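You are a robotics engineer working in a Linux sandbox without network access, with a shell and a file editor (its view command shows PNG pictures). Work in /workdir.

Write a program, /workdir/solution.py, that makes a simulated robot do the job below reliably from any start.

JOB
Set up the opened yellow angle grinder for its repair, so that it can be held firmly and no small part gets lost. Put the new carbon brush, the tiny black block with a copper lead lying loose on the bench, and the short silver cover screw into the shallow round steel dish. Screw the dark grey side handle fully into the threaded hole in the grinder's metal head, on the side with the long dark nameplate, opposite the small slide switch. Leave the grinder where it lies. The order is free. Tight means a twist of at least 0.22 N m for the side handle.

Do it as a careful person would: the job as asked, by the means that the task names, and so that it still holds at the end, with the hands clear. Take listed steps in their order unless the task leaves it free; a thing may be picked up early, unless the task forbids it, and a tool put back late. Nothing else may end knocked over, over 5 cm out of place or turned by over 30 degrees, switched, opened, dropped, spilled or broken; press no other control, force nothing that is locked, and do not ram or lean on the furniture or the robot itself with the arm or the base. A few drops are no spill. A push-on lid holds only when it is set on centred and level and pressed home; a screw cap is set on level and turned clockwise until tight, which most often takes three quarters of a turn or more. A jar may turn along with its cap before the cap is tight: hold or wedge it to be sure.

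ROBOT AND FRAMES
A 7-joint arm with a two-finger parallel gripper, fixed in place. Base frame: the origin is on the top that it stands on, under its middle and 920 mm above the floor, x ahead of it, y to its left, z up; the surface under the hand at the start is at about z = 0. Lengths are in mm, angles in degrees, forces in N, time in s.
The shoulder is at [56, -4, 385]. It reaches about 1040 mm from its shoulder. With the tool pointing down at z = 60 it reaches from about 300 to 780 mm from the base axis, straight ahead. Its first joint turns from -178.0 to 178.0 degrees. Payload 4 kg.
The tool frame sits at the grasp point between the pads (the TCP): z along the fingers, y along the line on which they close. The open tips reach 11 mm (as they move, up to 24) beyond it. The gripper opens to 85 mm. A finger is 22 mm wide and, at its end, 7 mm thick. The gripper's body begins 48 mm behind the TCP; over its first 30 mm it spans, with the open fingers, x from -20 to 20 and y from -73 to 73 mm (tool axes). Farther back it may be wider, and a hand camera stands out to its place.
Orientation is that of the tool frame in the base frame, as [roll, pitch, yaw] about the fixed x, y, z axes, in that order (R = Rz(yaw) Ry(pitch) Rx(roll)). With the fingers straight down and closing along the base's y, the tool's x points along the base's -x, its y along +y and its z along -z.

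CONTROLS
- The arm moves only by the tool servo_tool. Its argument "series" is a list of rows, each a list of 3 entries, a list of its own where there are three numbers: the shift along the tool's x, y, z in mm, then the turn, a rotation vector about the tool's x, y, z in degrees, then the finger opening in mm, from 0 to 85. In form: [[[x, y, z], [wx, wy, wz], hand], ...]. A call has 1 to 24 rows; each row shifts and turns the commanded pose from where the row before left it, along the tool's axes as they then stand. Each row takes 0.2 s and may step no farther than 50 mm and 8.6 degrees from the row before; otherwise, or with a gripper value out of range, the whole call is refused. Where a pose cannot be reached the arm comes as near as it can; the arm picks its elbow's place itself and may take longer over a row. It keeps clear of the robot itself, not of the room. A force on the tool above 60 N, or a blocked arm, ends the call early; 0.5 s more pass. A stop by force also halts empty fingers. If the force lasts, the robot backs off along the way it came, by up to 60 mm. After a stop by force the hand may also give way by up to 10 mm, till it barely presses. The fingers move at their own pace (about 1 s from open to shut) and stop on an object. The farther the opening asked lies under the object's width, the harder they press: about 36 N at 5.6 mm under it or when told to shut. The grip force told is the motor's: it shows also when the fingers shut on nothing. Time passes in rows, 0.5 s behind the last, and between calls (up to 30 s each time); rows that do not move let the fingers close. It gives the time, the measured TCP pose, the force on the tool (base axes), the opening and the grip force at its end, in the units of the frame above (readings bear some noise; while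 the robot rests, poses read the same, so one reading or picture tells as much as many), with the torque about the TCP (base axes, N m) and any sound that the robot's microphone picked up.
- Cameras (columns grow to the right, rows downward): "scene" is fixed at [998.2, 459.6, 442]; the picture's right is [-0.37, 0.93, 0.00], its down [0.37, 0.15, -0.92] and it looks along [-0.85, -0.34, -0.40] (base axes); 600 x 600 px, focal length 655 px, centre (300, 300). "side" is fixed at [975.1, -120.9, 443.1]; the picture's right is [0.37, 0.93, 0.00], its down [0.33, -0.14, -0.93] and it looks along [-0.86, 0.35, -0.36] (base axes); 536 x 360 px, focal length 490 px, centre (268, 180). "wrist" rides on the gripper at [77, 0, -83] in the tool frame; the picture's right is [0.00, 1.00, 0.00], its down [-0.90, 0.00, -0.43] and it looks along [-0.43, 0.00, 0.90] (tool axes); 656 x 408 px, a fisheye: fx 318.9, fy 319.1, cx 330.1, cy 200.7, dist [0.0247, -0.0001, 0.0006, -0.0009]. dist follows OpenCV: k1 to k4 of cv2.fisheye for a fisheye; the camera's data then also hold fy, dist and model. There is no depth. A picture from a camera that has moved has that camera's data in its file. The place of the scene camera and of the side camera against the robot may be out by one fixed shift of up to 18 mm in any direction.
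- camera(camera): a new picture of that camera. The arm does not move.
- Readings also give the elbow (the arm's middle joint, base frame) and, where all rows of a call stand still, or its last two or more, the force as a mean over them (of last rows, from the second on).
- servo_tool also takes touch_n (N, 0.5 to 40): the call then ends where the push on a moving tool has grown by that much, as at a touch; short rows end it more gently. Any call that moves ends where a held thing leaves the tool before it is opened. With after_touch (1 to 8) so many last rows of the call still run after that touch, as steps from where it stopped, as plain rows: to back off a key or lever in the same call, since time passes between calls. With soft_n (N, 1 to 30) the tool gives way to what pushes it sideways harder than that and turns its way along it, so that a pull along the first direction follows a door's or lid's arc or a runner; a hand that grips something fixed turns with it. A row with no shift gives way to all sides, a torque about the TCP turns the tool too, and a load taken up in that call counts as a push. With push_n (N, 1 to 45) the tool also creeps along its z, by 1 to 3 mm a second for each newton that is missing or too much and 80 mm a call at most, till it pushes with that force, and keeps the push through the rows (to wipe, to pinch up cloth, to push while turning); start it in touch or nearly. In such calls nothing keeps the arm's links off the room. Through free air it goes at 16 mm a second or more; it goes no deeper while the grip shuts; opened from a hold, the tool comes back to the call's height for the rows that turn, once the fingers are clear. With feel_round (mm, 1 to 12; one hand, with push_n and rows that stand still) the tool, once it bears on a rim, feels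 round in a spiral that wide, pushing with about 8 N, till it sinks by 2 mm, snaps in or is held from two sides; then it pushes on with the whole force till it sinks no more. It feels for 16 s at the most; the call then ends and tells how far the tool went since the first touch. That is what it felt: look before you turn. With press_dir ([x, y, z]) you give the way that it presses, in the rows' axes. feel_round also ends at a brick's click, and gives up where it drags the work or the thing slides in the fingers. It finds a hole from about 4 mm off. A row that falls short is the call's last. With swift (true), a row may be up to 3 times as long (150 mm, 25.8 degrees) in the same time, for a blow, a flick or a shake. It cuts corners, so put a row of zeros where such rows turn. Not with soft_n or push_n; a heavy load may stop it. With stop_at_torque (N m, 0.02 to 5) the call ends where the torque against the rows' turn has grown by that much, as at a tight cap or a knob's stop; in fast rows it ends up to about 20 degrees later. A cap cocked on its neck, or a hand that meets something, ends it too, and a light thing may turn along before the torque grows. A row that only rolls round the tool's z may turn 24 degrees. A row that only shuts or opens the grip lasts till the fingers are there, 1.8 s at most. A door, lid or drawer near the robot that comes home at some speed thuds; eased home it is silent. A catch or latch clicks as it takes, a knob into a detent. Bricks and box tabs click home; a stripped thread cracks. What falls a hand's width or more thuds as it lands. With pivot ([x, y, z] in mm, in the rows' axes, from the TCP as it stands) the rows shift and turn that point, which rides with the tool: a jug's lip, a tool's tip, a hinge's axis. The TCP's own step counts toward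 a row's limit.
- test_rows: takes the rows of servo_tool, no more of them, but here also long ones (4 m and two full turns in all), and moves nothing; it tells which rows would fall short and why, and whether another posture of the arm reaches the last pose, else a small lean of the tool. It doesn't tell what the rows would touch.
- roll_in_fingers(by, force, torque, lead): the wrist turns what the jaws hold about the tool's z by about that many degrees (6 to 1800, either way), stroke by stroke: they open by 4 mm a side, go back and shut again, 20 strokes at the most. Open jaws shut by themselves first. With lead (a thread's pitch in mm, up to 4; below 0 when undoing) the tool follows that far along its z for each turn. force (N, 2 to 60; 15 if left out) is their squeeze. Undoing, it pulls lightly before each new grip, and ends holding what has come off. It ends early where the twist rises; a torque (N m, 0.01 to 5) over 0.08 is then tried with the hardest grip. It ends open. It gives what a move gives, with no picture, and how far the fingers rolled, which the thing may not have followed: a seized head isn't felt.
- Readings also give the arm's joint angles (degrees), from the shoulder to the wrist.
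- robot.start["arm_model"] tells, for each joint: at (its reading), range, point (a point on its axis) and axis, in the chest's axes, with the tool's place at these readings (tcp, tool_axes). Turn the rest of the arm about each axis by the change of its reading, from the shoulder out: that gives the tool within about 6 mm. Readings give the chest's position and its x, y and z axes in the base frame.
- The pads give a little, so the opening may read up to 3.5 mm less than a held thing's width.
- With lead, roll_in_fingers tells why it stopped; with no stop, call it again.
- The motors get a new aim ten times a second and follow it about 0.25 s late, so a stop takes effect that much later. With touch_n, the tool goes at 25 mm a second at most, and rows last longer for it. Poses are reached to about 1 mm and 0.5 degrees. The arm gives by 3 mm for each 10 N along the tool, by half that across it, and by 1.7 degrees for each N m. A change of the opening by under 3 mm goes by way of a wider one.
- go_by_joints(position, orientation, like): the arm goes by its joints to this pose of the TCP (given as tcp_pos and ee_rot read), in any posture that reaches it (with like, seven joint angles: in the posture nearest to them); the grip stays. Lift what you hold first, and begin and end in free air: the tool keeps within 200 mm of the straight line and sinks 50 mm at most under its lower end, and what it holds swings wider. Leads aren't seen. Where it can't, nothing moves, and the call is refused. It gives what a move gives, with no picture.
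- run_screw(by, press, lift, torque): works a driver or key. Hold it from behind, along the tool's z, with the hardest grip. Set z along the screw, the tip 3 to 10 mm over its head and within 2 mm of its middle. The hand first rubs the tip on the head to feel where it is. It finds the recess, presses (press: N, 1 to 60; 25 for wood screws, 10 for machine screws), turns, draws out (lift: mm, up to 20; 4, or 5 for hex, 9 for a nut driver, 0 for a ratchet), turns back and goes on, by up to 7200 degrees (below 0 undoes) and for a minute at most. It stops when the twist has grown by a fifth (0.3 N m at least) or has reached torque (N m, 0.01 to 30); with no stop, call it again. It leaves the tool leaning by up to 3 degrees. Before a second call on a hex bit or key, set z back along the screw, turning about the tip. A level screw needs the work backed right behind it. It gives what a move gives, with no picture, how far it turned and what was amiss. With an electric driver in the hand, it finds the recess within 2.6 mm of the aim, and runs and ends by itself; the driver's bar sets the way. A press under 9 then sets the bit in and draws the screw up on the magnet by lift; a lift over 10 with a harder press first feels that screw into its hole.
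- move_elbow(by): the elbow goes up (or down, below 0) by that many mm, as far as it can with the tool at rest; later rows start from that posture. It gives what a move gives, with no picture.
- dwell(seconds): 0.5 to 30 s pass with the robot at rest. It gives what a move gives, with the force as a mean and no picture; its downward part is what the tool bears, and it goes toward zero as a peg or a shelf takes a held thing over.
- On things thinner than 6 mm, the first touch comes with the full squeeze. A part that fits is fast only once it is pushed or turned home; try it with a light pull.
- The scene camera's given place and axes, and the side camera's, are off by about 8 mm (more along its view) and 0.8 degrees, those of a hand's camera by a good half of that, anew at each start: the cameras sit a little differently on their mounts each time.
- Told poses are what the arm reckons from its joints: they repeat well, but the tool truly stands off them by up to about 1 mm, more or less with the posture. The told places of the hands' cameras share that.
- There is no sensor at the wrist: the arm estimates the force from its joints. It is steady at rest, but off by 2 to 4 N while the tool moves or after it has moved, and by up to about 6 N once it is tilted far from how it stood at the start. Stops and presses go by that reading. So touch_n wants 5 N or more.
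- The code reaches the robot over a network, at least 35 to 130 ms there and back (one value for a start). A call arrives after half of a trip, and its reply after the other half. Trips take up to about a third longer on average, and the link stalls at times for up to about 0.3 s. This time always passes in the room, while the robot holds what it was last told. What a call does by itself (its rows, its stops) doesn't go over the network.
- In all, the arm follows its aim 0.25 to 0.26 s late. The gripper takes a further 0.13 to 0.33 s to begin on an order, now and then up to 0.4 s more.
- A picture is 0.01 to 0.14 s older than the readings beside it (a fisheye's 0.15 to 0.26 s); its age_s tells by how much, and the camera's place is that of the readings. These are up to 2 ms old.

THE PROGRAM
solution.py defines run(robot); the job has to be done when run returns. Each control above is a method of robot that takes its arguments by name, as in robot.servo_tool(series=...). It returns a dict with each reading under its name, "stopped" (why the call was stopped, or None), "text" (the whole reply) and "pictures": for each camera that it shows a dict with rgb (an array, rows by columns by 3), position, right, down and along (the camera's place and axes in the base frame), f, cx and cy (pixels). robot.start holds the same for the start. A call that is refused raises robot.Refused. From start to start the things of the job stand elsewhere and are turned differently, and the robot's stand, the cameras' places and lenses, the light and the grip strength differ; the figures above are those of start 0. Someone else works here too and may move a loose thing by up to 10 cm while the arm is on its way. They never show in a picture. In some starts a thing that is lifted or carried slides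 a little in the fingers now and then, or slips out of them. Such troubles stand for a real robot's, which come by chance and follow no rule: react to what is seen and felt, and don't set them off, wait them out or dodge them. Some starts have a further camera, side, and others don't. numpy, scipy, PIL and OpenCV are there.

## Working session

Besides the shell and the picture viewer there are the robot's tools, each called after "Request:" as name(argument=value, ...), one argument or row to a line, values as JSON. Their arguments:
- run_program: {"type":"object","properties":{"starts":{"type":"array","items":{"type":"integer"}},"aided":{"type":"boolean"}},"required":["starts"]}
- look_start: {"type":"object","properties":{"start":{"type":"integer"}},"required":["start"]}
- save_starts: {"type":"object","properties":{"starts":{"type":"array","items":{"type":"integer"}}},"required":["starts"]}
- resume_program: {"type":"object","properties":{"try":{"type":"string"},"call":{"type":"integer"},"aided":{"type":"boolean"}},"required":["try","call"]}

Start 0 reads:
time_s: 0.0
tcp_pos: [459.0, 23.5, 351.4]
ee_rot: [180.0, 0.0, 179.8]
force: [0.0, 0.0, 0.0]
wrist_torque: [0.0, 0.0, 0.0]
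width: 85.2
grasp_force: 0.0
joint angles: [-44.1, 35.5, -76.6, 97.1, 35.5, 76.4, 140.8]
elbow: [225.0, -173.9, 731.2]
chest position: [0.1, 0.0, 384.7]
chest axes: [[1.0, -0.0002, 0.0], [0.0002, 1.0, 0.0], [0.0, 0.0, 1.0]]
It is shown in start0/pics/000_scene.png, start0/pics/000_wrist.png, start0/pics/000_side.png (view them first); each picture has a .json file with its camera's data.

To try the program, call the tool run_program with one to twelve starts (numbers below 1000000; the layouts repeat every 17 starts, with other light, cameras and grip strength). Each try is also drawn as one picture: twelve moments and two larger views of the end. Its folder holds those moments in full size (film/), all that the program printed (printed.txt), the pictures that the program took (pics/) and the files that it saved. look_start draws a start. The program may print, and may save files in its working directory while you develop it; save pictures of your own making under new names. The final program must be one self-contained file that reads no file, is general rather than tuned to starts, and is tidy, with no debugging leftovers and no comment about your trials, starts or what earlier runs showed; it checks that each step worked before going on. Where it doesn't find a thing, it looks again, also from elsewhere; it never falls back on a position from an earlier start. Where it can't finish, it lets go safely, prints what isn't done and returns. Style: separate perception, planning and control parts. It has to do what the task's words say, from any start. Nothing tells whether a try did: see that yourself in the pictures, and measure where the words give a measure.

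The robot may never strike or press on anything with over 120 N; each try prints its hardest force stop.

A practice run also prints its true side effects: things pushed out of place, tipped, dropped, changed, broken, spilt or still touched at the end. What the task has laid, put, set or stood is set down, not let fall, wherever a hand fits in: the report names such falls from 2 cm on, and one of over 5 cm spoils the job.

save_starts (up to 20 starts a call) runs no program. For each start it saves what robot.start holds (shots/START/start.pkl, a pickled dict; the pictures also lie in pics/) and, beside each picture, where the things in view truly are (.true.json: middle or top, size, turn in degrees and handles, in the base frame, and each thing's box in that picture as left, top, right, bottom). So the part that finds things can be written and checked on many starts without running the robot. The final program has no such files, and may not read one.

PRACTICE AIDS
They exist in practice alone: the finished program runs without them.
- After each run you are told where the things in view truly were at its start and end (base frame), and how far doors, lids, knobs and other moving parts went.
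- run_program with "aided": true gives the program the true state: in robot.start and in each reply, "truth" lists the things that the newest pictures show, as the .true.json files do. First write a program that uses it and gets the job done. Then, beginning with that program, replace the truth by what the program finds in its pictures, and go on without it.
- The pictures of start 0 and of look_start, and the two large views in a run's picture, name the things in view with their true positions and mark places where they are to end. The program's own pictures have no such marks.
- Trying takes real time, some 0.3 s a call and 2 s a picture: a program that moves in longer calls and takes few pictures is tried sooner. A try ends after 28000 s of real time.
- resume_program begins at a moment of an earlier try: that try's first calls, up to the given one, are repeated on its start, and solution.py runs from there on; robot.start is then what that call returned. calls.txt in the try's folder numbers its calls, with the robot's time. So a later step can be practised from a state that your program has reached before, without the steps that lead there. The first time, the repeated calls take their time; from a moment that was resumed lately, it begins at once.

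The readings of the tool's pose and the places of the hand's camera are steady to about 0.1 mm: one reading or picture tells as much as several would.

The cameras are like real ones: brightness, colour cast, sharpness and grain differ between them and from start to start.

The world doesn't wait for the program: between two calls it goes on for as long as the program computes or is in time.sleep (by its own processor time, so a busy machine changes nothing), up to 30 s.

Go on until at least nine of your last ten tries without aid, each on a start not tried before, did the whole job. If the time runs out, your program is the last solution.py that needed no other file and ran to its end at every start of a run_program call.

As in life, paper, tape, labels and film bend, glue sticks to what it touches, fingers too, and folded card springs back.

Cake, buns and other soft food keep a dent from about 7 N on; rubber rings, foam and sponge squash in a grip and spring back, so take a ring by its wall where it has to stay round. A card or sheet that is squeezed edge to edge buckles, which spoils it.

```bash
cd /workdir; ls -laR . | head -50; cat start0/pics/*.json; nproc; free -g; python3 -c "import sys; print(sys.version)"; pip list 2>/dev/null
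```

```text
.:
total 16
drwxr-xr-x  4 agent agent 4096 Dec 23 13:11 .
drwxr-xr-x 22 root  root  4096 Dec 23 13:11 ..
drwxr-xr-x  2 agent agent 4096 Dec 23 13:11 pics
drwxr-xr-x  3 agent agent 4096 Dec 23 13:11 start0

./pics:
total 8
drwxr-xr-x 2 agent agent 4096 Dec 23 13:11 .
drwxr-xr-x 4 agent agent 4096 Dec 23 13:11 ..

./start0:
total 12
drwxr-xr-x 3 agent agent 4096 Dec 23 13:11 .
drwxr-xr-x 4 agent agent 4096 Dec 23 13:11 ..
drwxr-xr-x 2 agent agent 4096 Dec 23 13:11 pics

./start0/pics:
total 1276
drwxr-xr-x 2 agent agent   4096 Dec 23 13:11 .
drwxr-xr-x 3 agent agent   4096 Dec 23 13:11 ..
-rw-r--r-- 1 agent agent    194 Jan  1  1970 000_scene.json
-rw-r--r-- 1 agent agent 526099 Jan  1  1970 000_scene.png
-rw-r--r-- 1 agent agent    195 Jan  1  1970 000_side.json
-rw-r--r-- 1 agent agent 324656 Jan  1  1970 000_side.png
-rw-r--r-- 1 agent agent    269 Jan  1  1970 000_wrist.json
-rw-r--r-- 1 agent agent 427030 Jan  1  1970 000_wrist.png
{"position": [998.2, 459.6, 442.0], "right": [-0.3722, 0.9281, 0.0], "down": [0.3716, 0.149, -0.9163], "along": [-0.8505, -0.3411, -0.4004], "f": 655.0, "cx": 300.0, "cy": 300.0, "age_s": 0.079}{"position": [975.1, -120.9, 443.1], "right": [0.3748, 0.9271, 0.0], "down": [0.3345, -0.1352, -0.9326], "along": [-0.8646, 0.3496, -0.3608], "f": 489.6, "cx": 268.0, "cy": 180.0, "age_s": 0.056}{"position": [382.8, 23.9, 435.4], "right": [0.0025, 1.0, 0.0007], "down": [0.9024, -0.0026, 0.4311], "along": [0.4311, -0.0004, -0.9024], "f": 318.9, "cx": 330.1, "cy": 200.7, "fy": 319.1, "dist": [0.0247, -0.0001, 0.0006, -0.0009], "model": "fisheye", "age_s": 0.228}2
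               total        used        free      shared  buff/cache   available
Mem:               3           0           3           0           0           3
Swap:              0           0           0
3.13.15 (main, Aug  5 2026, 12:25:43) [GCC 15.3.0]
```

View /workdir/start0/pics/000_scene.png

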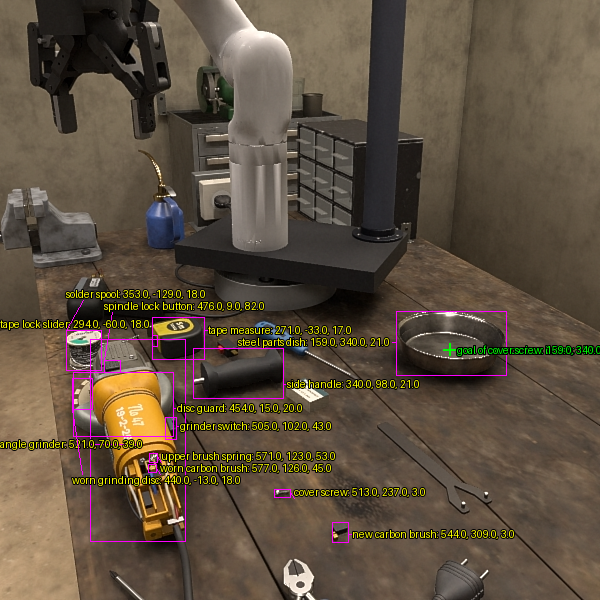

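View /workdir/start0/pics/000_wrist.png

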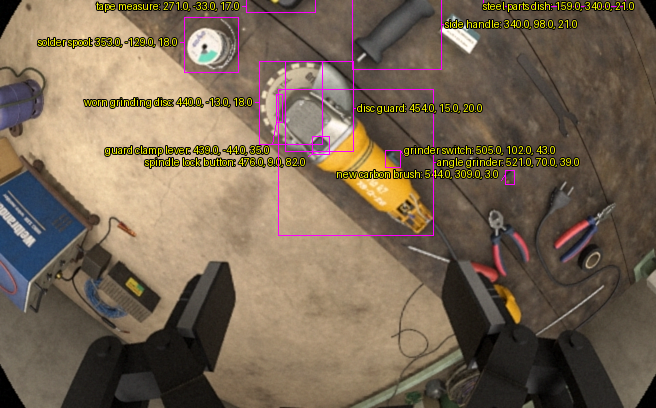

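View /workdir/start0/pics/000_side.png

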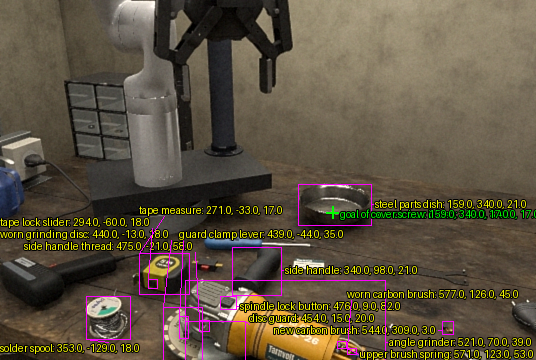

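Request:
save_starts(
  starts=[0,1,2,3,4,5,6,7,8,9,10,11,12,13,14,15,16,17,18,19],
)

```text
shots/0: start.pkl, pics/000_scene.true.json, pics/000_wrist.true.json, pics/000_side.true.json
shots/1: start.pkl, pics/000_scene.true.json, pics/000_wrist.true.json, pics/000_side.true.json
shots/2: start.pkl, pics/000_scene.true.json, pics/000_wrist.true.json, pics/000_side.true.json
shots/3: start.pkl, pics/000_scene.true.json, pics/000_wrist.true.json, pics/000_side.true.json
shots/4: start.pkl, pics/000_scene.true.json, pics/000_wrist.true.json, pics/000_side.true.json
shots/5: start.pkl, pics/000_scene.true.json, pics/000_wrist.true.json, pics/000_side.true.json
shots/6: start.pkl, pics/000_scene.true.json, pics/000_wrist.true.json, pics/000_side.true.json
shots/7: start.pkl, pics/000_scene.true.json, pics/000_wrist.true.json, pics/000_side.true.json
shots/8: start.pkl, pics/000_scene.true.json, pics/000_wrist.true.json, pics/000_side.true.json
shots/9: start.pkl, pics/000_scene.true.json, pics/000_wrist.true.json, pics/000_side.true.json
shots/10: start.pkl, pics/000_scene.true.json, pics/000_wrist.true.json, pics/000_side.true.json
shots/11: start.pkl, pics/000_scene.true.json, pics/000_wrist.true.json, pics/000_side.true.json
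shots/12: start.pkl, pics/000_scene.true.json, pics/000_wrist.true.json, pics/000_side.true.json
shots/13: start.pkl, pics/000_scene.true.json, pics/000_wrist.true.json, pics/000_side.true.json
shots/14: start.pkl, pics/000_scene.true.json, pics/000_wrist.true.json, pics/000_side.true.json
shots/15: start.pkl, pics/000_scene.true.json, pics/000_wrist.true.json, pics/000_side.true.json
shots/16: start.pkl, pics/000_scene.true.json, pics/000_wrist.true.json, pics/000_side.true.json
shots/17: start.pkl, pics/000_scene.true.json, pics/000_wrist.true.json, pics/000_side.true.json
shots/18: start.pkl, pics/000_scene.true.json, pics/000_wrist.true.json, pics/000_side.true.json
shots/19: start.pkl, pics/000_scene.true.json, pics/000_wrist.true.json, pics/000_side.true.json
```

```bash
cd /workdir; ls -R shots/0; cat shots/0/pics/*.true.json; python3 -c "
import pickle,numpy,scipy,cv2
print(numpy.__version__,scipy.__version__,cv2.__version__)
d=pickle.load(open('shots/0/start.pkl','rb'))
for k,v in d.items():
    if k!='pictures': print(k,':',v)
"; python3 -c "import torch"; python3 -c "import sklearn"; python3 -c "import matplotlib"; python3 -c "import numba"; which gcc g++ cc
```

```text
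shots/0:
pics
start.pkl

shots/0/pics:
000_scene.json
000_scene.png
000_scene.true.json
000_side.json
000_side.png
000_side.true.json
000_wrist.json
000_wrist.png
000_wrist.true.json
{"time_s": 0.0, "things": [{"name": "new carbon brush", "centre": [544.0, 309.0, 3.0], "size": [14.0, 6.0, 17.0], "yaw": 45.0, "tilt": 90, "foot_top_z": [0.0, 6.0], "box": [332, 522, 348, 542]}, {"name": "steel parts dish", "centre": [159.0, 340.0, 21.0], "size": [150.0, 146.0, 42.0], "yaw": -157.0, "tilt": 0, "foot_top_z": [0.0, 42.0], "box": [396, 311, 506, 375]}, {"name": "cover screw", "centre": [513.0, 237.0, 3.0], "size": [7.0, 7.0, 16.0], "yaw": 45.0, "tilt": 81, "foot_top_z": [-2.0, 8.0], "box": [274, 489, 290, 497]}, {"name": "side handle thread", "centre": [475.0, -21.0, 58.0], "size": [14.0, 14.0, 7.0], "yaw": 45.0, "tilt": 89, "foot_top_z": [50.0, 66.0]}, {"name": "spindle lock button", "centre": [476.0, 9.0, 82.0], "moves": "slides", "axis": [-0.1, -0.12, -0.99], "now": -0.0, "shut_open": [0.0, 4.0], "box": [104, 360, 120, 372]}, {"name": "angle grinder", "centre": [521.0, 70.0, 39.0], "size": [76.0, 66.0, 279.0], "yaw": 135.0, "tilt": 99, "foot_top_z": [-15.0, 93.0], "box": [90, 339, 185, 541]}, {"name": "grinder switch", "centre": [505.0, 102.0, 43.0], "handles": [[497.0, 101.0, 44.0]], "moves": "slides", "axis": [-0.69, -0.7, 0.15], "now": -0.0, "shut_open": [0.0, 12.0], "box": [165, 417, 176, 439]}, {"name": "guard clamp lever", "centre": [439.0, -44.0, 35.0], "handles": [[425.0, -44.0, 36.0]], "moves": "turns", "axis": [0.1, 0.12, 0.99], "pivot": [454.0, -43.0, 33.0], "now": -0.0, "shut_open": [0.0, 70.0]}, {"name": "disc guard", "centre": [454.0, 15.0, 20.0], "handles": [[396.0, 31.0, 18.0]], "moves": "turns", "axis": [0.1, 0.12, 0.99], "pivot": [441.0, -11.0, 28.0], "now":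 -0.0, "shut_open": [-40.0, 40.0], "box": [73, 372, 173, 436]}, {"name": "upper brush spring", "centre": [571.0, 123.0, 53.0], "handles": [[574.0, 124.0, 54.0]], "moves": "turns", "axis": [0.1, 0.12, 0.99], "pivot": [564.0, 121.0, 53.0], "now": 0.0, "shut_open": [0.0, 80.0], "box": [149, 453, 157, 462]}, {"name": "worn grinding disc", "centre": [440.0, -13.0, 18.0], "size": [115.0, 115.0, 3.0], "yaw": 45.0, "tilt": 171, "foot_top_z": [7.0, 29.0], "box": [72, 378, 92, 409]}, {"name": "worn carbon brush", "centre": [577.0, 126.0, 45.0], "size": [14.0, 6.0, 15.0], "yaw": 45.0, "tilt": 9, "foot_top_z": [37.0, 54.0], "box": [148, 464, 156, 472]}, {"name": "side handle", "centre": [340.0, 98.0, 21.0], "size": [42.0, 42.0, 118.0], "yaw": 45.0, "tilt": 90, "foot_top_z": [-2.0, 44.0], "box": [193, 348, 283, 398]}, {"name": "tape lock slider", "centre": [294.0, -60.0, 18.0], "moves": "slides", "axis": [-0.67, -0.74, 0.0], "now": 0.0, "shut_open": [0.0, 6.0], "box": [152, 335, 157, 346]}, {"name": "solder spool", "centre": [353.0, -129.0, 18.0], "size": [56.0, 62.0, 36.0], "yaw": 45.0, "tilt": 0, "foot_top_z": [0.0, 36.0], "box": [66, 330, 101, 370]}, {"name": "tape measure", "centre": [271.0, -33.0, 17.0], "size": [68.0, 66.0, 34.0], "yaw": 48.0, "tilt": 0, "foot_top_z": [0.0, 34.0], "box": [152, 317, 204, 359]}]}{"time_s": 0.0, "things": [{"name": "new carbon brush", "centre": [544.0, 309.0, 3.0], "size": [14.0, 6.0, 17.0], "yaw": 45.0, "tilt": 90, "foot_top_z": [0.0, 6.0], "box": [442, 321, 453, 334]}, {"name": "steel parts dish", "centre": [159.0, 340.0, 21.0], "size": [150.0, 146.0, 42.0], "yaw": -157.0, "tilt": 0, "foot_top_z": [0.0, 42.0], "box": [298, 184, 371, 225]}, {"name": "cover screw", "centre": [513.0, 237.0, 3.0], "size": [7.0, 7.0, 16.0], "yaw": 45.0, "tilt": 81, "foot_top_z":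 [-2.0, 8.0]}, {"name": "side handle thread", "centre": [475.0, -21.0, 58.0], "size": [14.0, 14.0, 7.0], "yaw": 45.0, "tilt": 89, "foot_top_z": [50.0, 66.0], "box": [199, 320, 209, 331]}, {"name": "spindle lock button", "centre": [476.0, 9.0, 82.0], "moves": "slides", "axis": [-0.1, -0.12, -0.99], "now": -0.0, "shut_open": [0.0, 4.0], "box": [220, 296, 236, 309]}, {"name": "angle grinder", "centre": [521.0, 70.0, 39.0], "size": [76.0, 66.0, 279.0], "yaw": 135.0, "tilt": 99, "foot_top_z": [-15.0, 93.0], "box": [185, 280, 385, 360]}, {"name": "grinder switch", "centre": [505.0, 102.0, 43.0], "handles": [[497.0, 101.0, 44.0]], "moves": "slides", "axis": [-0.69, -0.7, 0.15], "now": -0.0, "shut_open": [0.0, 12.0]}, {"name": "guard clamp lever", "centre": [439.0, -44.0, 35.0], "handles": [[425.0, -44.0, 36.0]], "moves": "turns", "axis": [0.1, 0.12, 0.99], "pivot": [454.0, -43.0, 33.0], "now": -0.0, "shut_open": [0.0, 70.0], "box": [179, 316, 188, 338]}, {"name": "disc guard", "centre": [454.0, 15.0, 20.0], "handles": [[396.0, 31.0, 18.0]], "moves": "turns", "axis": [0.1, 0.12, 0.99], "pivot": [441.0, -11.0, 28.0], "now": -0.0, "shut_open": [-40.0, 40.0], "box": [185, 321, 245, 360]}, {"name": "upper brush spring", "centre": [571.0, 123.0, 53.0], "handles": [[574.0, 124.0, 54.0]], "moves": "turns", "axis": [0.1, 0.12, 0.99], "pivot": [564.0, 121.0, 53.0], "now": 0.0, "shut_open": [0.0, 80.0], "box": [337, 341, 346, 348]}, {"name": "worn grinding disc", "centre": [440.0, -13.0, 18.0], "size": [115.0, 115.0, 3.0], "yaw": 45.0, "tilt": 171, "foot_top_z": [7.0, 29.0], "box": [163, 307, 202, 360]}, {"name": "worn carbon brush", "centre": [577.0, 126.0, 45.0], "size": [14.0, 6.0, 15.0], "yaw": 45.0, "tilt": 9, "foot_top_z": [37.0, 54.0], "box": [347, 348, 356, 354]}, {"name": "side handle",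 "centre": [340.0, 98.0, 21.0], "size": [42.0, 42.0, 118.0], "yaw": 45.0, "tilt": 90, "foot_top_z": [-2.0, 44.0], "box": [232, 247, 281, 295]}, {"name": "tape lock slider", "centre": [294.0, -60.0, 18.0], "moves": "slides", "axis": [-0.67, -0.74, 0.0], "now": 0.0, "shut_open": [0.0, 6.0], "box": [148, 279, 157, 288]}, {"name": "solder spool", "centre": [353.0, -129.0, 18.0], "size": [56.0, 62.0, 36.0], "yaw": 45.0, "tilt": 0, "foot_top_z": [0.0, 36.0], "box": [86, 296, 130, 339]}, {"name": "tape measure", "centre": [271.0, -33.0, 17.0], "size": [68.0, 66.0, 34.0], "yaw": 48.0, "tilt": 0, "foot_top_z": [0.0, 34.0], "box": [139, 253, 189, 294]}]}{"time_s": 0.0, "things": [{"name": "new carbon brush", "centre": [544.0, 309.0, 3.0], "size": [14.0, 6.0, 17.0], "yaw": 45.0, "tilt": 90, "foot_top_z": [0.0, 6.0], "box": [505, 170, 514, 184]}, {"name": "steel parts dish", "centre": [159.0, 340.0, 21.0], "size": [150.0, 146.0, 42.0], "yaw": -157.0, "tilt": 0, "foot_top_z": [0.0, 42.0], "box": [483, -136, 625, 6]}, {"name": "cover screw", "centre": [513.0, 237.0, 3.0], "size": [7.0, 7.0, 16.0], "yaw": 45.0, "tilt": 81, "foot_top_z": [-2.0, 8.0]}, {"name": "side handle thread", "centre": [475.0, -21.0, 58.0], "size": [14.0, 14.0, 7.0], "yaw": 45.0, "tilt": 89, "foot_top_z": [50.0, 66.0]}, {"name": "spindle lock button", "centre": [476.0, 9.0, 82.0], "moves": "slides", "axis": [-0.1, -0.12, -0.99], "now": -0.0, "shut_open": [0.0, 4.0], "box": [312, 136, 329, 154]}, {"name": "angle grinder", "centre": [521.0, 70.0, 39.0], "size": [76.0, 66.0, 279.0], "yaw": 135.0, "tilt": 99, "foot_top_z": [-15.0, 93.0], "box": [278, 89, 433, 235]}, {"name": "grinder switch", "centre": [505.0, 102.0, 43.0], "handles": [[497.0, 101.0, 44.0]], "moves": "slides", "axis": [-0.69, -0.7, 0.15], "now": -0.0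, "shut_open": [0.0, 12.0], "box": [385, 150, 400, 167]}, {"name": "guard clamp lever", "centre": [439.0, -44.0, 35.0], "handles": [[425.0, -44.0, 36.0]], "moves": "turns", "axis": [0.1, 0.12, 0.99], "pivot": [454.0, -43.0, 33.0], "now": -0.0, "shut_open": [0.0, 70.0], "box": [276, 94, 282, 122]}, {"name": "disc guard", "centre": [454.0, 15.0, 20.0], "handles": [[396.0, 31.0, 18.0]], "moves": "turns", "axis": [0.1, 0.12, 0.99], "pivot": [441.0, -11.0, 28.0], "now": -0.0, "shut_open": [-40.0, 40.0], "box": [285, 61, 353, 151]}, {"name": "upper brush spring", "centre": [571.0, 123.0, 53.0], "handles": [[574.0, 124.0, 54.0]], "moves": "turns", "axis": [0.1, 0.12, 0.99], "pivot": [564.0, 121.0, 53.0], "now": 0.0, "shut_open": [0.0, 80.0]}, {"name": "worn grinding disc", "centre": [440.0, -13.0, 18.0], "size": [115.0, 115.0, 3.0], "yaw": 45.0, "tilt": 171, "foot_top_z": [7.0, 29.0], "box": [259, 61, 322, 144]}, {"name": "worn carbon brush", "centre": [577.0, 126.0, 45.0], "size": [14.0, 6.0, 15.0], "yaw": 45.0, "tilt": 9, "foot_top_z": [37.0, 54.0]}, {"name": "side handle", "centre": [340.0, 98.0, 21.0], "size": [42.0, 42.0, 118.0], "yaw": 45.0, "tilt": 90, "foot_top_z": [-2.0, 44.0], "box": [352, -15, 441, 69]}, {"name": "tape lock slider", "centre": [294.0, -60.0, 18.0], "moves": "slides", "axis": [-0.67, -0.74, 0.0], "now": 0.0, "shut_open": [0.0, 6.0]}, {"name": "solder spool", "centre": [353.0, -129.0, 18.0], "size": [56.0, 62.0, 36.0], "yaw": 45.0, "tilt": 0, "foot_top_z": [0.0, 36.0], "box": [184, 17, 238, 72]}, {"name": "tape measure", "centre": [271.0, -33.0, 17.0], "size": [68.0, 66.0, 34.0], "yaw": 48.0, "tilt": 0, "foot_top_z": [0.0, 34.0], "box": [246, -56, 315, 12]}]}2.3.5 1.16.1 4.12.0
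stopped : None
text : time_s: 0.0
tcp_pos: [459.0, 23.5, 351.4]
ee_rot: [180.0, 0.0, 179.8]
force: [0.0, 0.0, 0.0]
wrist_torque: [0.0, 0.0, 0.0]
width: 85.2
grasp_force: 0.0
joint angles: [-44.1, 35.5, -76.6, 97.1, 35.5, 76.4, 140.8]
elbow: [225.0, -173.9, 731.2]
chest position: [0.1, 0.0, 384.7]
chest axes: [[1.0, -0.0002, 0.0], [0.0002, 1.0, 0.0], [0.0, 0.0, 1.0]]
time_s : 0.0
tcp_pos : [459.0, 23.5, 351.4]
ee_rot : [180.0, 0.0, 179.8]
force : [0.0, 0.0, 0.0]
wrist_torque : [0.0, 0.0, 0.0]
width : 85.2
grasp_force : 0.0
joint angles : [-44.1, 35.5, -76.6, 97.1, 35.5, 76.4, 140.8]
elbow : [225.0, -173.9, 731.2]
chest position : [0.1, 0.0, 384.7]
chest axes : [[1.0, -0.0002, 0.0], [0.0002, 1.0, 0.0], [0.0, 0.0, 1.0]]
arm_model : {'at': [-44.14, 35.5, -76.63, 97.1, 35.52, 76.43, 140.78], 'range': [[-175.0, 175.0], [-126.0, 126.0], [-175.0, 175.0], [2.0, 145.0], [-175.0, 175.0], [-117.0, 117.0], [-175.0, 175.0]], 'point': [[60.0, 0.0, -128.3], [56.3, -3.9, 0.0], [139.5, -93.5, 171.3], [224.6, -174.0, 346.2], [379.3, -41.8, 301.0], [459.2, 23.3, 276.2], [459.2, 23.5, 108.8]], 'axis': [[0.0, 0.0, 1.0], [0.6964, 0.7176, 0.0], [-0.4168, 0.4045, -0.8141], [-0.4073, 0.7175, 0.565], [-0.7549, -0.6127, 0.234], [-0.6302, 0.7765, 0.0001], [-0.0005, -0.0006, 1.0]], 'slides': [False, False, False, False, False, False, False], 'tcp': [459.2, 23.6, -33.3], 'tool_axes': [[-1.0, 0.0027, -0.0005], [0.0027, 1.0, 0.0006], [0.0005, 0.0006, -1.0]]}Traceback (most recent call last):
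  File "<string>", line 1, in <module>
    import torch
ModuleNotFoundError: No module named 'torch'
Traceback (most recent call last):
  File "<string>", line 1, in <module>
    import sklearn
ModuleNotFoundError: No module named 'sklearn'
Traceback (most recent call last):
  File "<string>", line 1, in <module>
    import matplotlib
ModuleNotFoundError: No module named 'matplotlib'
Traceback (most recent call last):
  File "<string>", line 1, in <module>
    import numba
ModuleNotFoundError: No module named 'numba'
which: no gcc in (/usr/local/sbin:/usr/local/bin:/usr/sbin:/usr/bin:/sbin:/bin)
which: no g++ in (/usr/local/sbin:/usr/local/bin:/usr/sbin:/usr/bin:/sbin:/bin)
which: no cc in (/usr/local/sbin:/usr/local/bin:/usr/sbin:/usr/bin:/sbin:/bin)
```

```bash
cd /workdir; mkdir -p dev; cat > dev/ov.py <<'E'
import pickle,json,numpy as np,cv2
for cam,sc,n in (('scene',.66,3),('wrist',1,3)):
    ims=[]
    for s in range(18):
        d=pickle.load(open(f'shots/{s}/start.pkl','rb'))
        im=d['pictures'][cam]['rgb'][...,::-1].copy()
        im=cv2.resize(im,None,fx=sc,fy=sc,interpolation=cv2.INTER_AREA)
        cv2.putText(im,str(s),(5,25),0,.9,(0,255,0),2); ims.append(im)
    for k in range(2):
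        cv2.imwrite(f'dev/ov_{cam}{k}.png',np.vstack([np.hstack(ims[k*9+i*3:k*9+i*3+3]) for i in range(3)]))
for s in range(20):
    d=pickle.load(open(f'shots/{s}/start.pkl','rb'))
    print(s,d['tcp_pos'],d['ee_rot'],d['joint angles'],d['chest position'],list(d['pictures']),d['pictures']['scene']['position'], d['arm_model']['point'][0])
    T={}
    for c in d['pictures']:
        for t in json.load(open(f'shots/{s}/pics/000_{c}.true.json'))['things']: T[t['name']]=t
    for n in ['new carbon brush','cover screw','steel parts dish','side handle','side handle thread','angle grinder']:
        t=T.get(n)
        if t: print('    ',n,t['centre'],t['size'],t['yaw'],t['tilt'])
    print('    ',[k for k in T][13:])
E
python3 dev/ov.py
```

```text
0 [459.0, 23.5, 351.4] [180.0, 0.0, 179.8] [-44.1, 35.5, -76.6, 97.1, 35.5, 76.4, 140.8] [0.1, 0.0, 384.7] ['scene', 'wrist', 'side'] [998.2 459.6 442. ] [60.0, 0.0, -128.3]
     new carbon brush [544.0, 309.0, 3.0] [14.0, 6.0, 17.0] 45.0 90
     cover screw [513.0, 237.0, 3.0] [7.0, 7.0, 16.0] 45.0 81
     steel parts dish [159.0, 340.0, 21.0] [150.0, 146.0, 42.0] -157.0 0
     side handle [340.0, 98.0, 21.0] [42.0, 42.0, 118.0] 45.0 90
     side handle thread [475.0, -21.0, 58.0] [14.0, 14.0, 7.0] 45.0 89
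     angle grinder [521.0, 70.0, 39.0] [76.0, 66.0, 279.0] 135.0 99
     ['tape lock slider', 'solder spool', 'tape measure']
1 [540.6, -54.4, 339.3] [-180.0, 0.0, 180.0] [24.0, 32.6, 50.6, 85.3, -25.6, 74.3, -150.9] [-0.2, 0.2, 384.8] ['scene', 'wrist', 'side'] [1086.6  162.1  421.2] [60.0, 0.0, -128.3]
     new carbon brush [544.0, 309.0, 3.0] [14.0, 6.0, 17.0] 45.0 90
     cover screw [513.0, 237.0, 3.0] [7.0, 7.0, 16.0] 45.0 81
     steel parts dish [192.0, 375.0, 21.0] [150.0, 146.0, 42.0] -161.0 0
     side handle [340.0, 98.0, 21.0] [42.0, 42.0, 118.0] 45.0 90
     side handle thread [475.0, -21.0, 58.0] [14.0, 14.0, 7.0] 45.0 89
     angle grinder [521.0, 70.0, 39.0] [76.0, 66.0, 279.0] 135.0 99
     ['tape lock slider', 'side handle', 'tape hook']
2 [403.6, 315.3, 308.8] [180.0, 0.0, -180.0] [35.9, 26.9, -9.6, 90.6, 4.8, 63.0, 133.3] [-0.0, -0.0, 384.8] ['scene', 'wrist', 'side'] [971.5 -20.8 495.4] [60.0, 0.0, -128.3]
     new carbon brush [544.0, 309.0, 3.0] [14.0, 6.0, 17.0] 45.0 90
     cover screw [513.0, 237.0, 3.0] [7.0, 7.0, 16.0] 45.0 81
     steel parts dish [175.0, 352.0, 21.0] [150.0, 146.0, 42.0] -3.0 0
     side handle [340.0, 98.0, 21.0] [42.0, 42.0, 118.0] 45.0 90
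     side handle thread [475.0, -21.0, 58.0] [14.0, 14.0, 7.0] 45.0 89
     angle grinder [521.0, 70.0, 39.0] [76.0, 66.0, 279.0] 135.0 99
     ['angle grinder', 'diagonal pliers', 'diagonal pliers handle']
3 [350.8, 360.3, 258.1] [-180.0, 0.0, -180.0] [45.6, 30.0, -8.0, 95.9, 4.9, 54.5, 124.6] [0.0, -0.0, 384.8] ['scene', 'wrist', 'side'] [860.9 580.3 640.2] [60.0, 0.0, -128.3]
     new carbon brush [544.0, 309.0, 3.0] [14.0, 6.0, 17.0] 45.0 90
     cover screw [513.0, 237.0, 3.0] [7.0, 7.0, 16.0] 45.0 81
     steel parts dish [126.0, 283.0, 21.0] [150.0, 146.0, 42.0] 26.0 0
     side handle [340.0, 98.0, 21.0] [42.0, 42.0, 118.0] 45.0 90
     side handle thread [475.0, -21.0, 58.0] [14.0, 14.0, 7.0] 45.0 89
     angle grinder [521.0, 70.0, 39.0] [76.0, 66.0, 279.0] 135.0 99
     ['diagonal pliers', 'angle grinder', 'spindle lock button']
4 [527.6, -182.5, 313.5] [180.0, 0.1, -180.0] [2.6, 33.9, 40.1, 84.1, -22.5, 70.2, -139.6] [0.1, -0.0, 384.7] ['scene', 'wrist', 'side'] [1059.  -240.8  527.6] [60.0, 0.0, -128.3]
     new carbon brush [544.0, 309.0, 3.0] [14.0, 6.0, 17.0] 45.0 90
     cover screw [513.0, 237.0, 3.0] [7.0, 7.0, 16.0] 45.0 81
     steel parts dish [268.0, 442.0, 21.0] [150.0, 146.0, 42.0] 51.0 0
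     side handle thread [475.0, -21.0, 58.0] [14.0, 14.0, 7.0] 45.0 89
     angle grinder [521.0, 70.0, 39.0] [76.0, 66.0, 279.0] 135.0 99
     ['upper brush spring', 'solder offcut', 'worn carbon brush']
5 [496.7, -220.8, 363.1] [180.0, 0.0, 179.9] [-6.5, 28.3, 33.0, 80.8, -15.5, 75.4, -139.8] [0.0, 0.1, 384.8] ['scene', 'wrist', 'side'] [611.9 358.4 967.3] [60.0, 0.0, -128.3]
     new carbon brush [544.0, 309.0, 3.0] [14.0, 6.0, 17.0] 45.0 90
     cover screw [513.0, 237.0, 3.0] [7.0, 7.0, 16.0] 45.0 81
     steel parts dish [170.0, 327.0, 21.0] [150.0, 146.0, 42.0] 164.0 0
     side handle thread [475.0, -21.0, 58.0] [14.0, 14.0, 7.0] 45.0 89
     angle grinder [521.0, 70.0, 39.0] [76.0, 66.0, 279.0] 135.0 99
     []
6 [216.3, 391.1, 277.1] [180.0, 0.0, 180.0] [63.0, 23.7, -6.9, 102.5, 3.3, 54.1, 108.7] [0.0, 0.1, 384.9] ['scene', 'wrist', 'side'] [904.5 469.4 668.4] [60.0, 0.0, -128.3]
     new carbon brush [544.0, 309.0, 3.0] [14.0, 6.0, 17.0] 45.0 90
     cover screw [513.0, 237.0, 3.0] [7.0, 7.0, 16.0] 45.0 81
     steel parts dish [139.0, 296.0, 21.0] [150.0, 146.0, 42.0] -151.0 0
     side handle [340.0, 98.0, 21.0] [42.0, 42.0, 118.0] 45.0 90
     side handle thread [475.0, -21.0, 58.0] [14.0, 14.0, 7.0] 45.0 89
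     []
7 [303.1, 351.4, 266.1] [-180.0, 0.0, 179.9] [48.5, 25.4, -9.3, 102.2, 5.0, 52.8, 120.0] [-0.2, 0.1, 384.8] ['scene', 'wrist', 'side'] [1082.9   24.3  383.5] [60.0, 0.0, -128.3]
     new carbon brush [544.0, 309.0, 3.0] [14.0, 6.0, 17.0] 45.0 90
     cover screw [513.0, 237.0, 3.0] [7.0, 7.0, 16.0] 45.0 81
     steel parts dish [126.0, 274.0, 21.0] [150.0, 146.0, 42.0] 29.0 0
     side handle [340.0, 98.0, 21.0] [42.0, 42.0, 118.0] 45.0 90
     side handle thread [475.0, -21.0, 58.0] [14.0, 14.0, 7.0] 45.0 89
     angle grinder [521.0, 70.0, 39.0] [76.0, 66.0, 279.0] 135.0 99
     ['spare switch rocker', 'worn carbon brush', 'angle grinder']
8 [524.1, 87.0, 339.4] [180.0, 0.0, -180.0] [-23.2, 37.4, -58.7, 85.0, 32.3, 75.8, 141.8] [0.1, -0.1, 384.9] ['scene', 'wrist', 'side'] [985.7 412.5 451.5] [60.0, 0.0, -128.3]
     new carbon brush [544.0, 309.0, 3.0] [14.0, 6.0, 17.0] 45.0 90
     cover screw [513.0, 237.0, 3.0] [7.0, 7.0, 16.0] 45.0 81
     steel parts dish [180.0, 363.0, 21.0] [150.0, 146.0, 42.0] -95.0 0
     side handle [340.0, 98.0, 21.0] [42.0, 42.0, 118.0] 45.0 90
     side handle thread [475.0, -21.0, 58.0] [14.0, 14.0, 7.0] 45.0 89
     angle grinder [521.0, 70.0, 39.0] [76.0, 66.0, 279.0] 135.0 99
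     ['brush box flap', 'carbon brush box', 'tape lock slider']
9 [510.9, 247.5, 256.3] [-180.0, 0.0, -180.0] [11.6, 39.1, -29.0, 84.6, 20.3, 61.6, 135.1] [-0.0, 0.0, 384.9] ['scene', 'wrist', 'side'] [999.9 410.9 425.5] [60.0, 0.0, -128.3]
     new carbon brush [544.0, 309.0, 3.0] [14.0, 6.0, 17.0] 45.0 90
     cover screw [513.0, 237.0, 3.0] [7.0, 7.0, 16.0] 45.0 81
     steel parts dish [195.0, 373.0, 21.0] [150.0, 146.0, 42.0] -73.0 0
     side handle [340.0, 98.0, 21.0] [42.0, 42.0, 118.0] 45.0 90
     angle grinder [521.0, 70.0, 39.0] [76.0, 66.0, 279.0] 135.0 99
     ['diagonal pliers handle', 'cross-head screwdriver', 'side handle']
10 [432.0, 329.9, 337.5] [180.0, 0.0, -180.0] [34.6, 29.3, -11.1, 81.0, 5.7, 70.3, 133.8] [-0.0, -0.1, 384.7] ['scene', 'wrist', 'side'] [860.7 619.6 679.8] [60.0, 0.0, -128.3]
     new carbon brush [580.0, 344.0, 3.0] [14.0, 6.0, 17.0] 45.0 90
     cover screw [548.0, 272.0, 3.0] [7.0, 7.0, 16.0] 45.0 81
     steel parts dish [164.0, 345.0, 21.0] [150.0, 146.0, 42.0] -148.0 0
     side handle [376.0, 133.0, 21.0] [42.0, 42.0, 118.0] 45.0 90
     side handle thread [511.0, 14.0, 58.0] [14.0, 14.0, 7.0] 45.0 89
     angle grinder [556.0, 105.0, 39.0] [76.0, 66.0, 279.0] 135.0 99
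     ['angle grinder', 'flat screwdriver', 'diagonal pliers']
11 [409.6, 314.8, 361.7] [-180.0, 0.0, -180.0] [34.0, 24.7, -11.9, 83.8, 5.2, 72.0, 133.5] [0.1, 0.1, 385.0] ['scene', 'wrist', 'side'] [1093.3  139.3  338.1] [60.0, 0.0, -128.3]
     new carbon brush [544.0, 309.0, 3.0] [14.0, 6.0, 17.0] 45.0 90
     cover screw [513.0, 237.0, 3.0] [7.0, 7.0, 16.0] 45.0 81
     steel parts dish [155.0, 300.0, 21.0] [150.0, 146.0, 42.0] -24.0 0
     side handle [340.0, 98.0, 21.0] [42.0, 42.0, 118.0] 45.0 90
     side handle thread [475.0, -21.0, 58.0] [14.0, 14.0, 7.0] 45.0 89
     angle grinder [521.0, 70.0, 39.0] [76.0, 66.0, 279.0] 135.0 99
     ['angle grinder', 'diagonal pliers', 'diagonal pliers handle']
12 [459.8, 6.6, 361.4] [-180.0, 0.1, 179.9] [-47.5, 37.4, -80.8, 95.9, 37.5, 79.7, 141.2] [-0.0, -0.0, 384.9] ['scene', 'wrist', 'side'] [ 944.1 -321.6  308.7] [60.0, 0.0, -128.3]
     new carbon brush [544.0, 309.0, 3.0] [14.0, 6.0, 17.0] 45.0 90
     cover screw [513.0, 237.0, 3.0] [7.0, 7.0, 16.0] 45.0 81
     steel parts dish [124.0, 268.0, 21.0] [150.0, 146.0, 42.0] -154.0 0
     side handle [340.0, 98.0, 21.0] [42.0, 42.0, 118.0] 45.0 90
     side handle thread [475.0, -21.0, 58.0] [14.0, 14.0, 7.0] 45.0 89
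     angle grinder [521.0, 70.0, 39.0] [76.0, 66.0, 279.0] 135.0 99
     ['side handle', 'solder spool', 'tape lock slider']
13 [204.2, 411.6, 333.7] [-180.0, 0.0, 179.9] [67.5, 21.3, -4.2, 94.0, 1.7, 64.8, 107.8] [0.0, -0.1, 384.8] ['scene', 'wrist', 'side'] [813.  697.1 492.4] [60.0, 0.0, -128.3]
     new carbon brush [544.0, 309.0, 3.0] [14.0, 6.0, 17.0] 45.0 90
     cover screw [513.0, 237.0, 3.0] [7.0, 7.0, 16.0] 45.0 81
     steel parts dish [201.0, 376.0, 21.0] [150.0, 146.0, 42.0] 172.0 0
     side handle thread [475.0, -21.0, 58.0] [14.0, 14.0, 7.0] 45.0 89
     []
14 [539.2, -68.8, 253.1] [-180.0, 0.0, -180.0] [20.2, 38.0, 46.4, 93.4, -30.4, 61.9, -145.2] [-0.1, 0.0, 384.9] ['scene', 'wrist', 'side'] [ 158.6  485.  1001.7] [60.0, 0.0, -128.3]
     new carbon brush [580.0, 344.0, 3.0] [14.0, 6.0, 17.0] 45.0 90
     cover screw [548.0, 272.0, 3.0] [7.0, 7.0, 16.0] 45.0 81
     steel parts dish [331.0, 502.0, 21.0] [150.0, 146.0, 42.0] 174.0 0
     side handle [376.0, 133.0, 21.0] [42.0, 42.0, 118.0] 45.0 90
     angle grinder [556.0, 105.0, 39.0] [76.0, 66.0, 279.0] 135.0 99
     ['solder offcut', 'side handle', 'spare switch rocker']
15 [540.1, 61.4, 310.1] [179.9, 0.1, 180.0] [-25.7, 41.1, -58.8, 85.8, 35.9, 73.3, 142.9] [-0.0, -0.1, 384.8] ['scene', 'wrist', 'side'] [1091.3  207.5  328.8] [60.0, 0.0, -128.3]
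     new carbon brush [580.0, 344.0, 3.0] [14.0, 6.0, 17.0] 45.0 90
     cover screw [548.0, 272.0, 3.0] [7.0, 7.0, 16.0] 45.0 81
     steel parts dish [228.0, 409.0, 21.0] [150.0, 146.0, 42.0] -82.0 0
     side handle [376.0, 133.0, 21.0] [42.0, 42.0, 118.0] 45.0 90
     side handle thread [511.0, 14.0, 58.0] [14.0, 14.0, 7.0] 45.0 89
     angle grinder [556.0, 105.0, 39.0] [76.0, 66.0, 279.0] 135.0 99
     ['solder spool', 'tape lock slider', 'brush box flap']
16 [519.9, 308.5, 294.7] [179.9, 0.1, -180.0] [25.2, 39.3, -15.9, 72.3, 10.7, 69.7, 138.6] [-0.0, -0.1, 384.8] ['scene', 'wrist', 'side'] [1386.2  687.   358.9] [60.0, 0.0, -128.3]
     new carbon brush [580.0, 344.0, 3.0] [14.0, 6.0, 17.0] 45.0 90
     cover screw [548.0, 272.0, 3.0] [7.0, 7.0, 16.0] 45.0 81
     steel parts dish [116.0, 294.0, 21.0] [150.0, 146.0, 42.0] 31.0 0
     side handle [376.0, 133.0, 21.0] [42.0, 42.0, 118.0] 45.0 90
     side handle thread [511.0, 14.0, 58.0] [14.0, 14.0, 7.0] 45.0 89
     angle grinder [556.0, 105.0, 39.0] [76.0, 66.0, 279.0] 135.0 99
     ['side handle', 'cross-head screwdriver', 'disc guard']
17 [537.8, -78.4, 280.9] [-180.0, 0.1, -180.0] [18.1, 35.1, 44.5, 91.0, -26.4, 64.8, -147.4] [-0.0, -0.0, 384.9] ['scene', 'wrist', 'side'] [1073.9  385.2  452.4] [60.0, 0.0, -128.3]
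     new carbon brush [544.0, 309.0, 3.0] [14.0, 6.0, 17.0] 45.0 90
     cover screw [513.0, 237.0, 3.0] [7.0, 7.0, 16.0] 45.0 81
     steel parts dish [159.0, 340.0, 21.0] [150.0, 146.0, 42.0] -157.0 0
     side handle [340.0, 98.0, 21.0] [42.0, 42.0, 118.0] 45.0 90
     angle grinder [521.0, 70.0, 39.0] [76.0, 66.0, 279.0] 135.0 99
     ['tape hook', 'side handle', 'tape measure']
18 [515.5, 172.0, 323.4] [-180.0, 0.0, 180.0] [-3.4, 33.8, -39.9, 84.0, 22.3, 70.3, 140.7] [-0.3, -0.0, 384.9] ['scene', 'wrist', 'side'] [1045.3   91.3  341.8] [60.0, 0.0, -128.3]
     new carbon brush [544.0, 309.0, 3.0] [14.0, 6.0, 17.0] 45.0 90
     cover screw [513.0, 237.0, 3.0] [7.0, 7.0, 16.0] 45.0 81
     steel parts dish [192.0, 375.0, 21.0] [150.0, 146.0, 42.0] -161.0 0
     side handle [340.0, 98.0, 21.0] [42.0, 42.0, 118.0] 45.0 90
     side handle thread [475.0, -21.0, 58.0] [14.0, 14.0, 7.0] 45.0 89
     angle grinder [521.0, 70.0, 39.0] [76.0, 66.0, 279.0] 135.0 99
     ['carbon brush box', 'guard clamp lever', 'diagonal pliers handle']
19 [274.1, 469.5, 304.1] [-180.0, 0.0, 179.9] [65.0, 32.7, -0.5, 80.8, 0.3, 66.5, 114.4] [0.1, 0.1, 384.9] ['scene', 'wrist', 'side'] [946.3 226.5 607.4] [60.0, 0.0, -128.3]
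     new carbon brush [544.0, 309.0, 3.0] [14.0, 6.0, 17.0] 45.0 90
     cover screw [513.0, 237.0, 3.0] [7.0, 7.0, 16.0] 45.0 81
     steel parts dish [175.0, 352.0, 21.0] [150.0, 146.0, 42.0] -3.0 0
     side handle thread [475.0, -21.0, 58.0] [14.0, 14.0, 7.0] 45.0 89
     []
```

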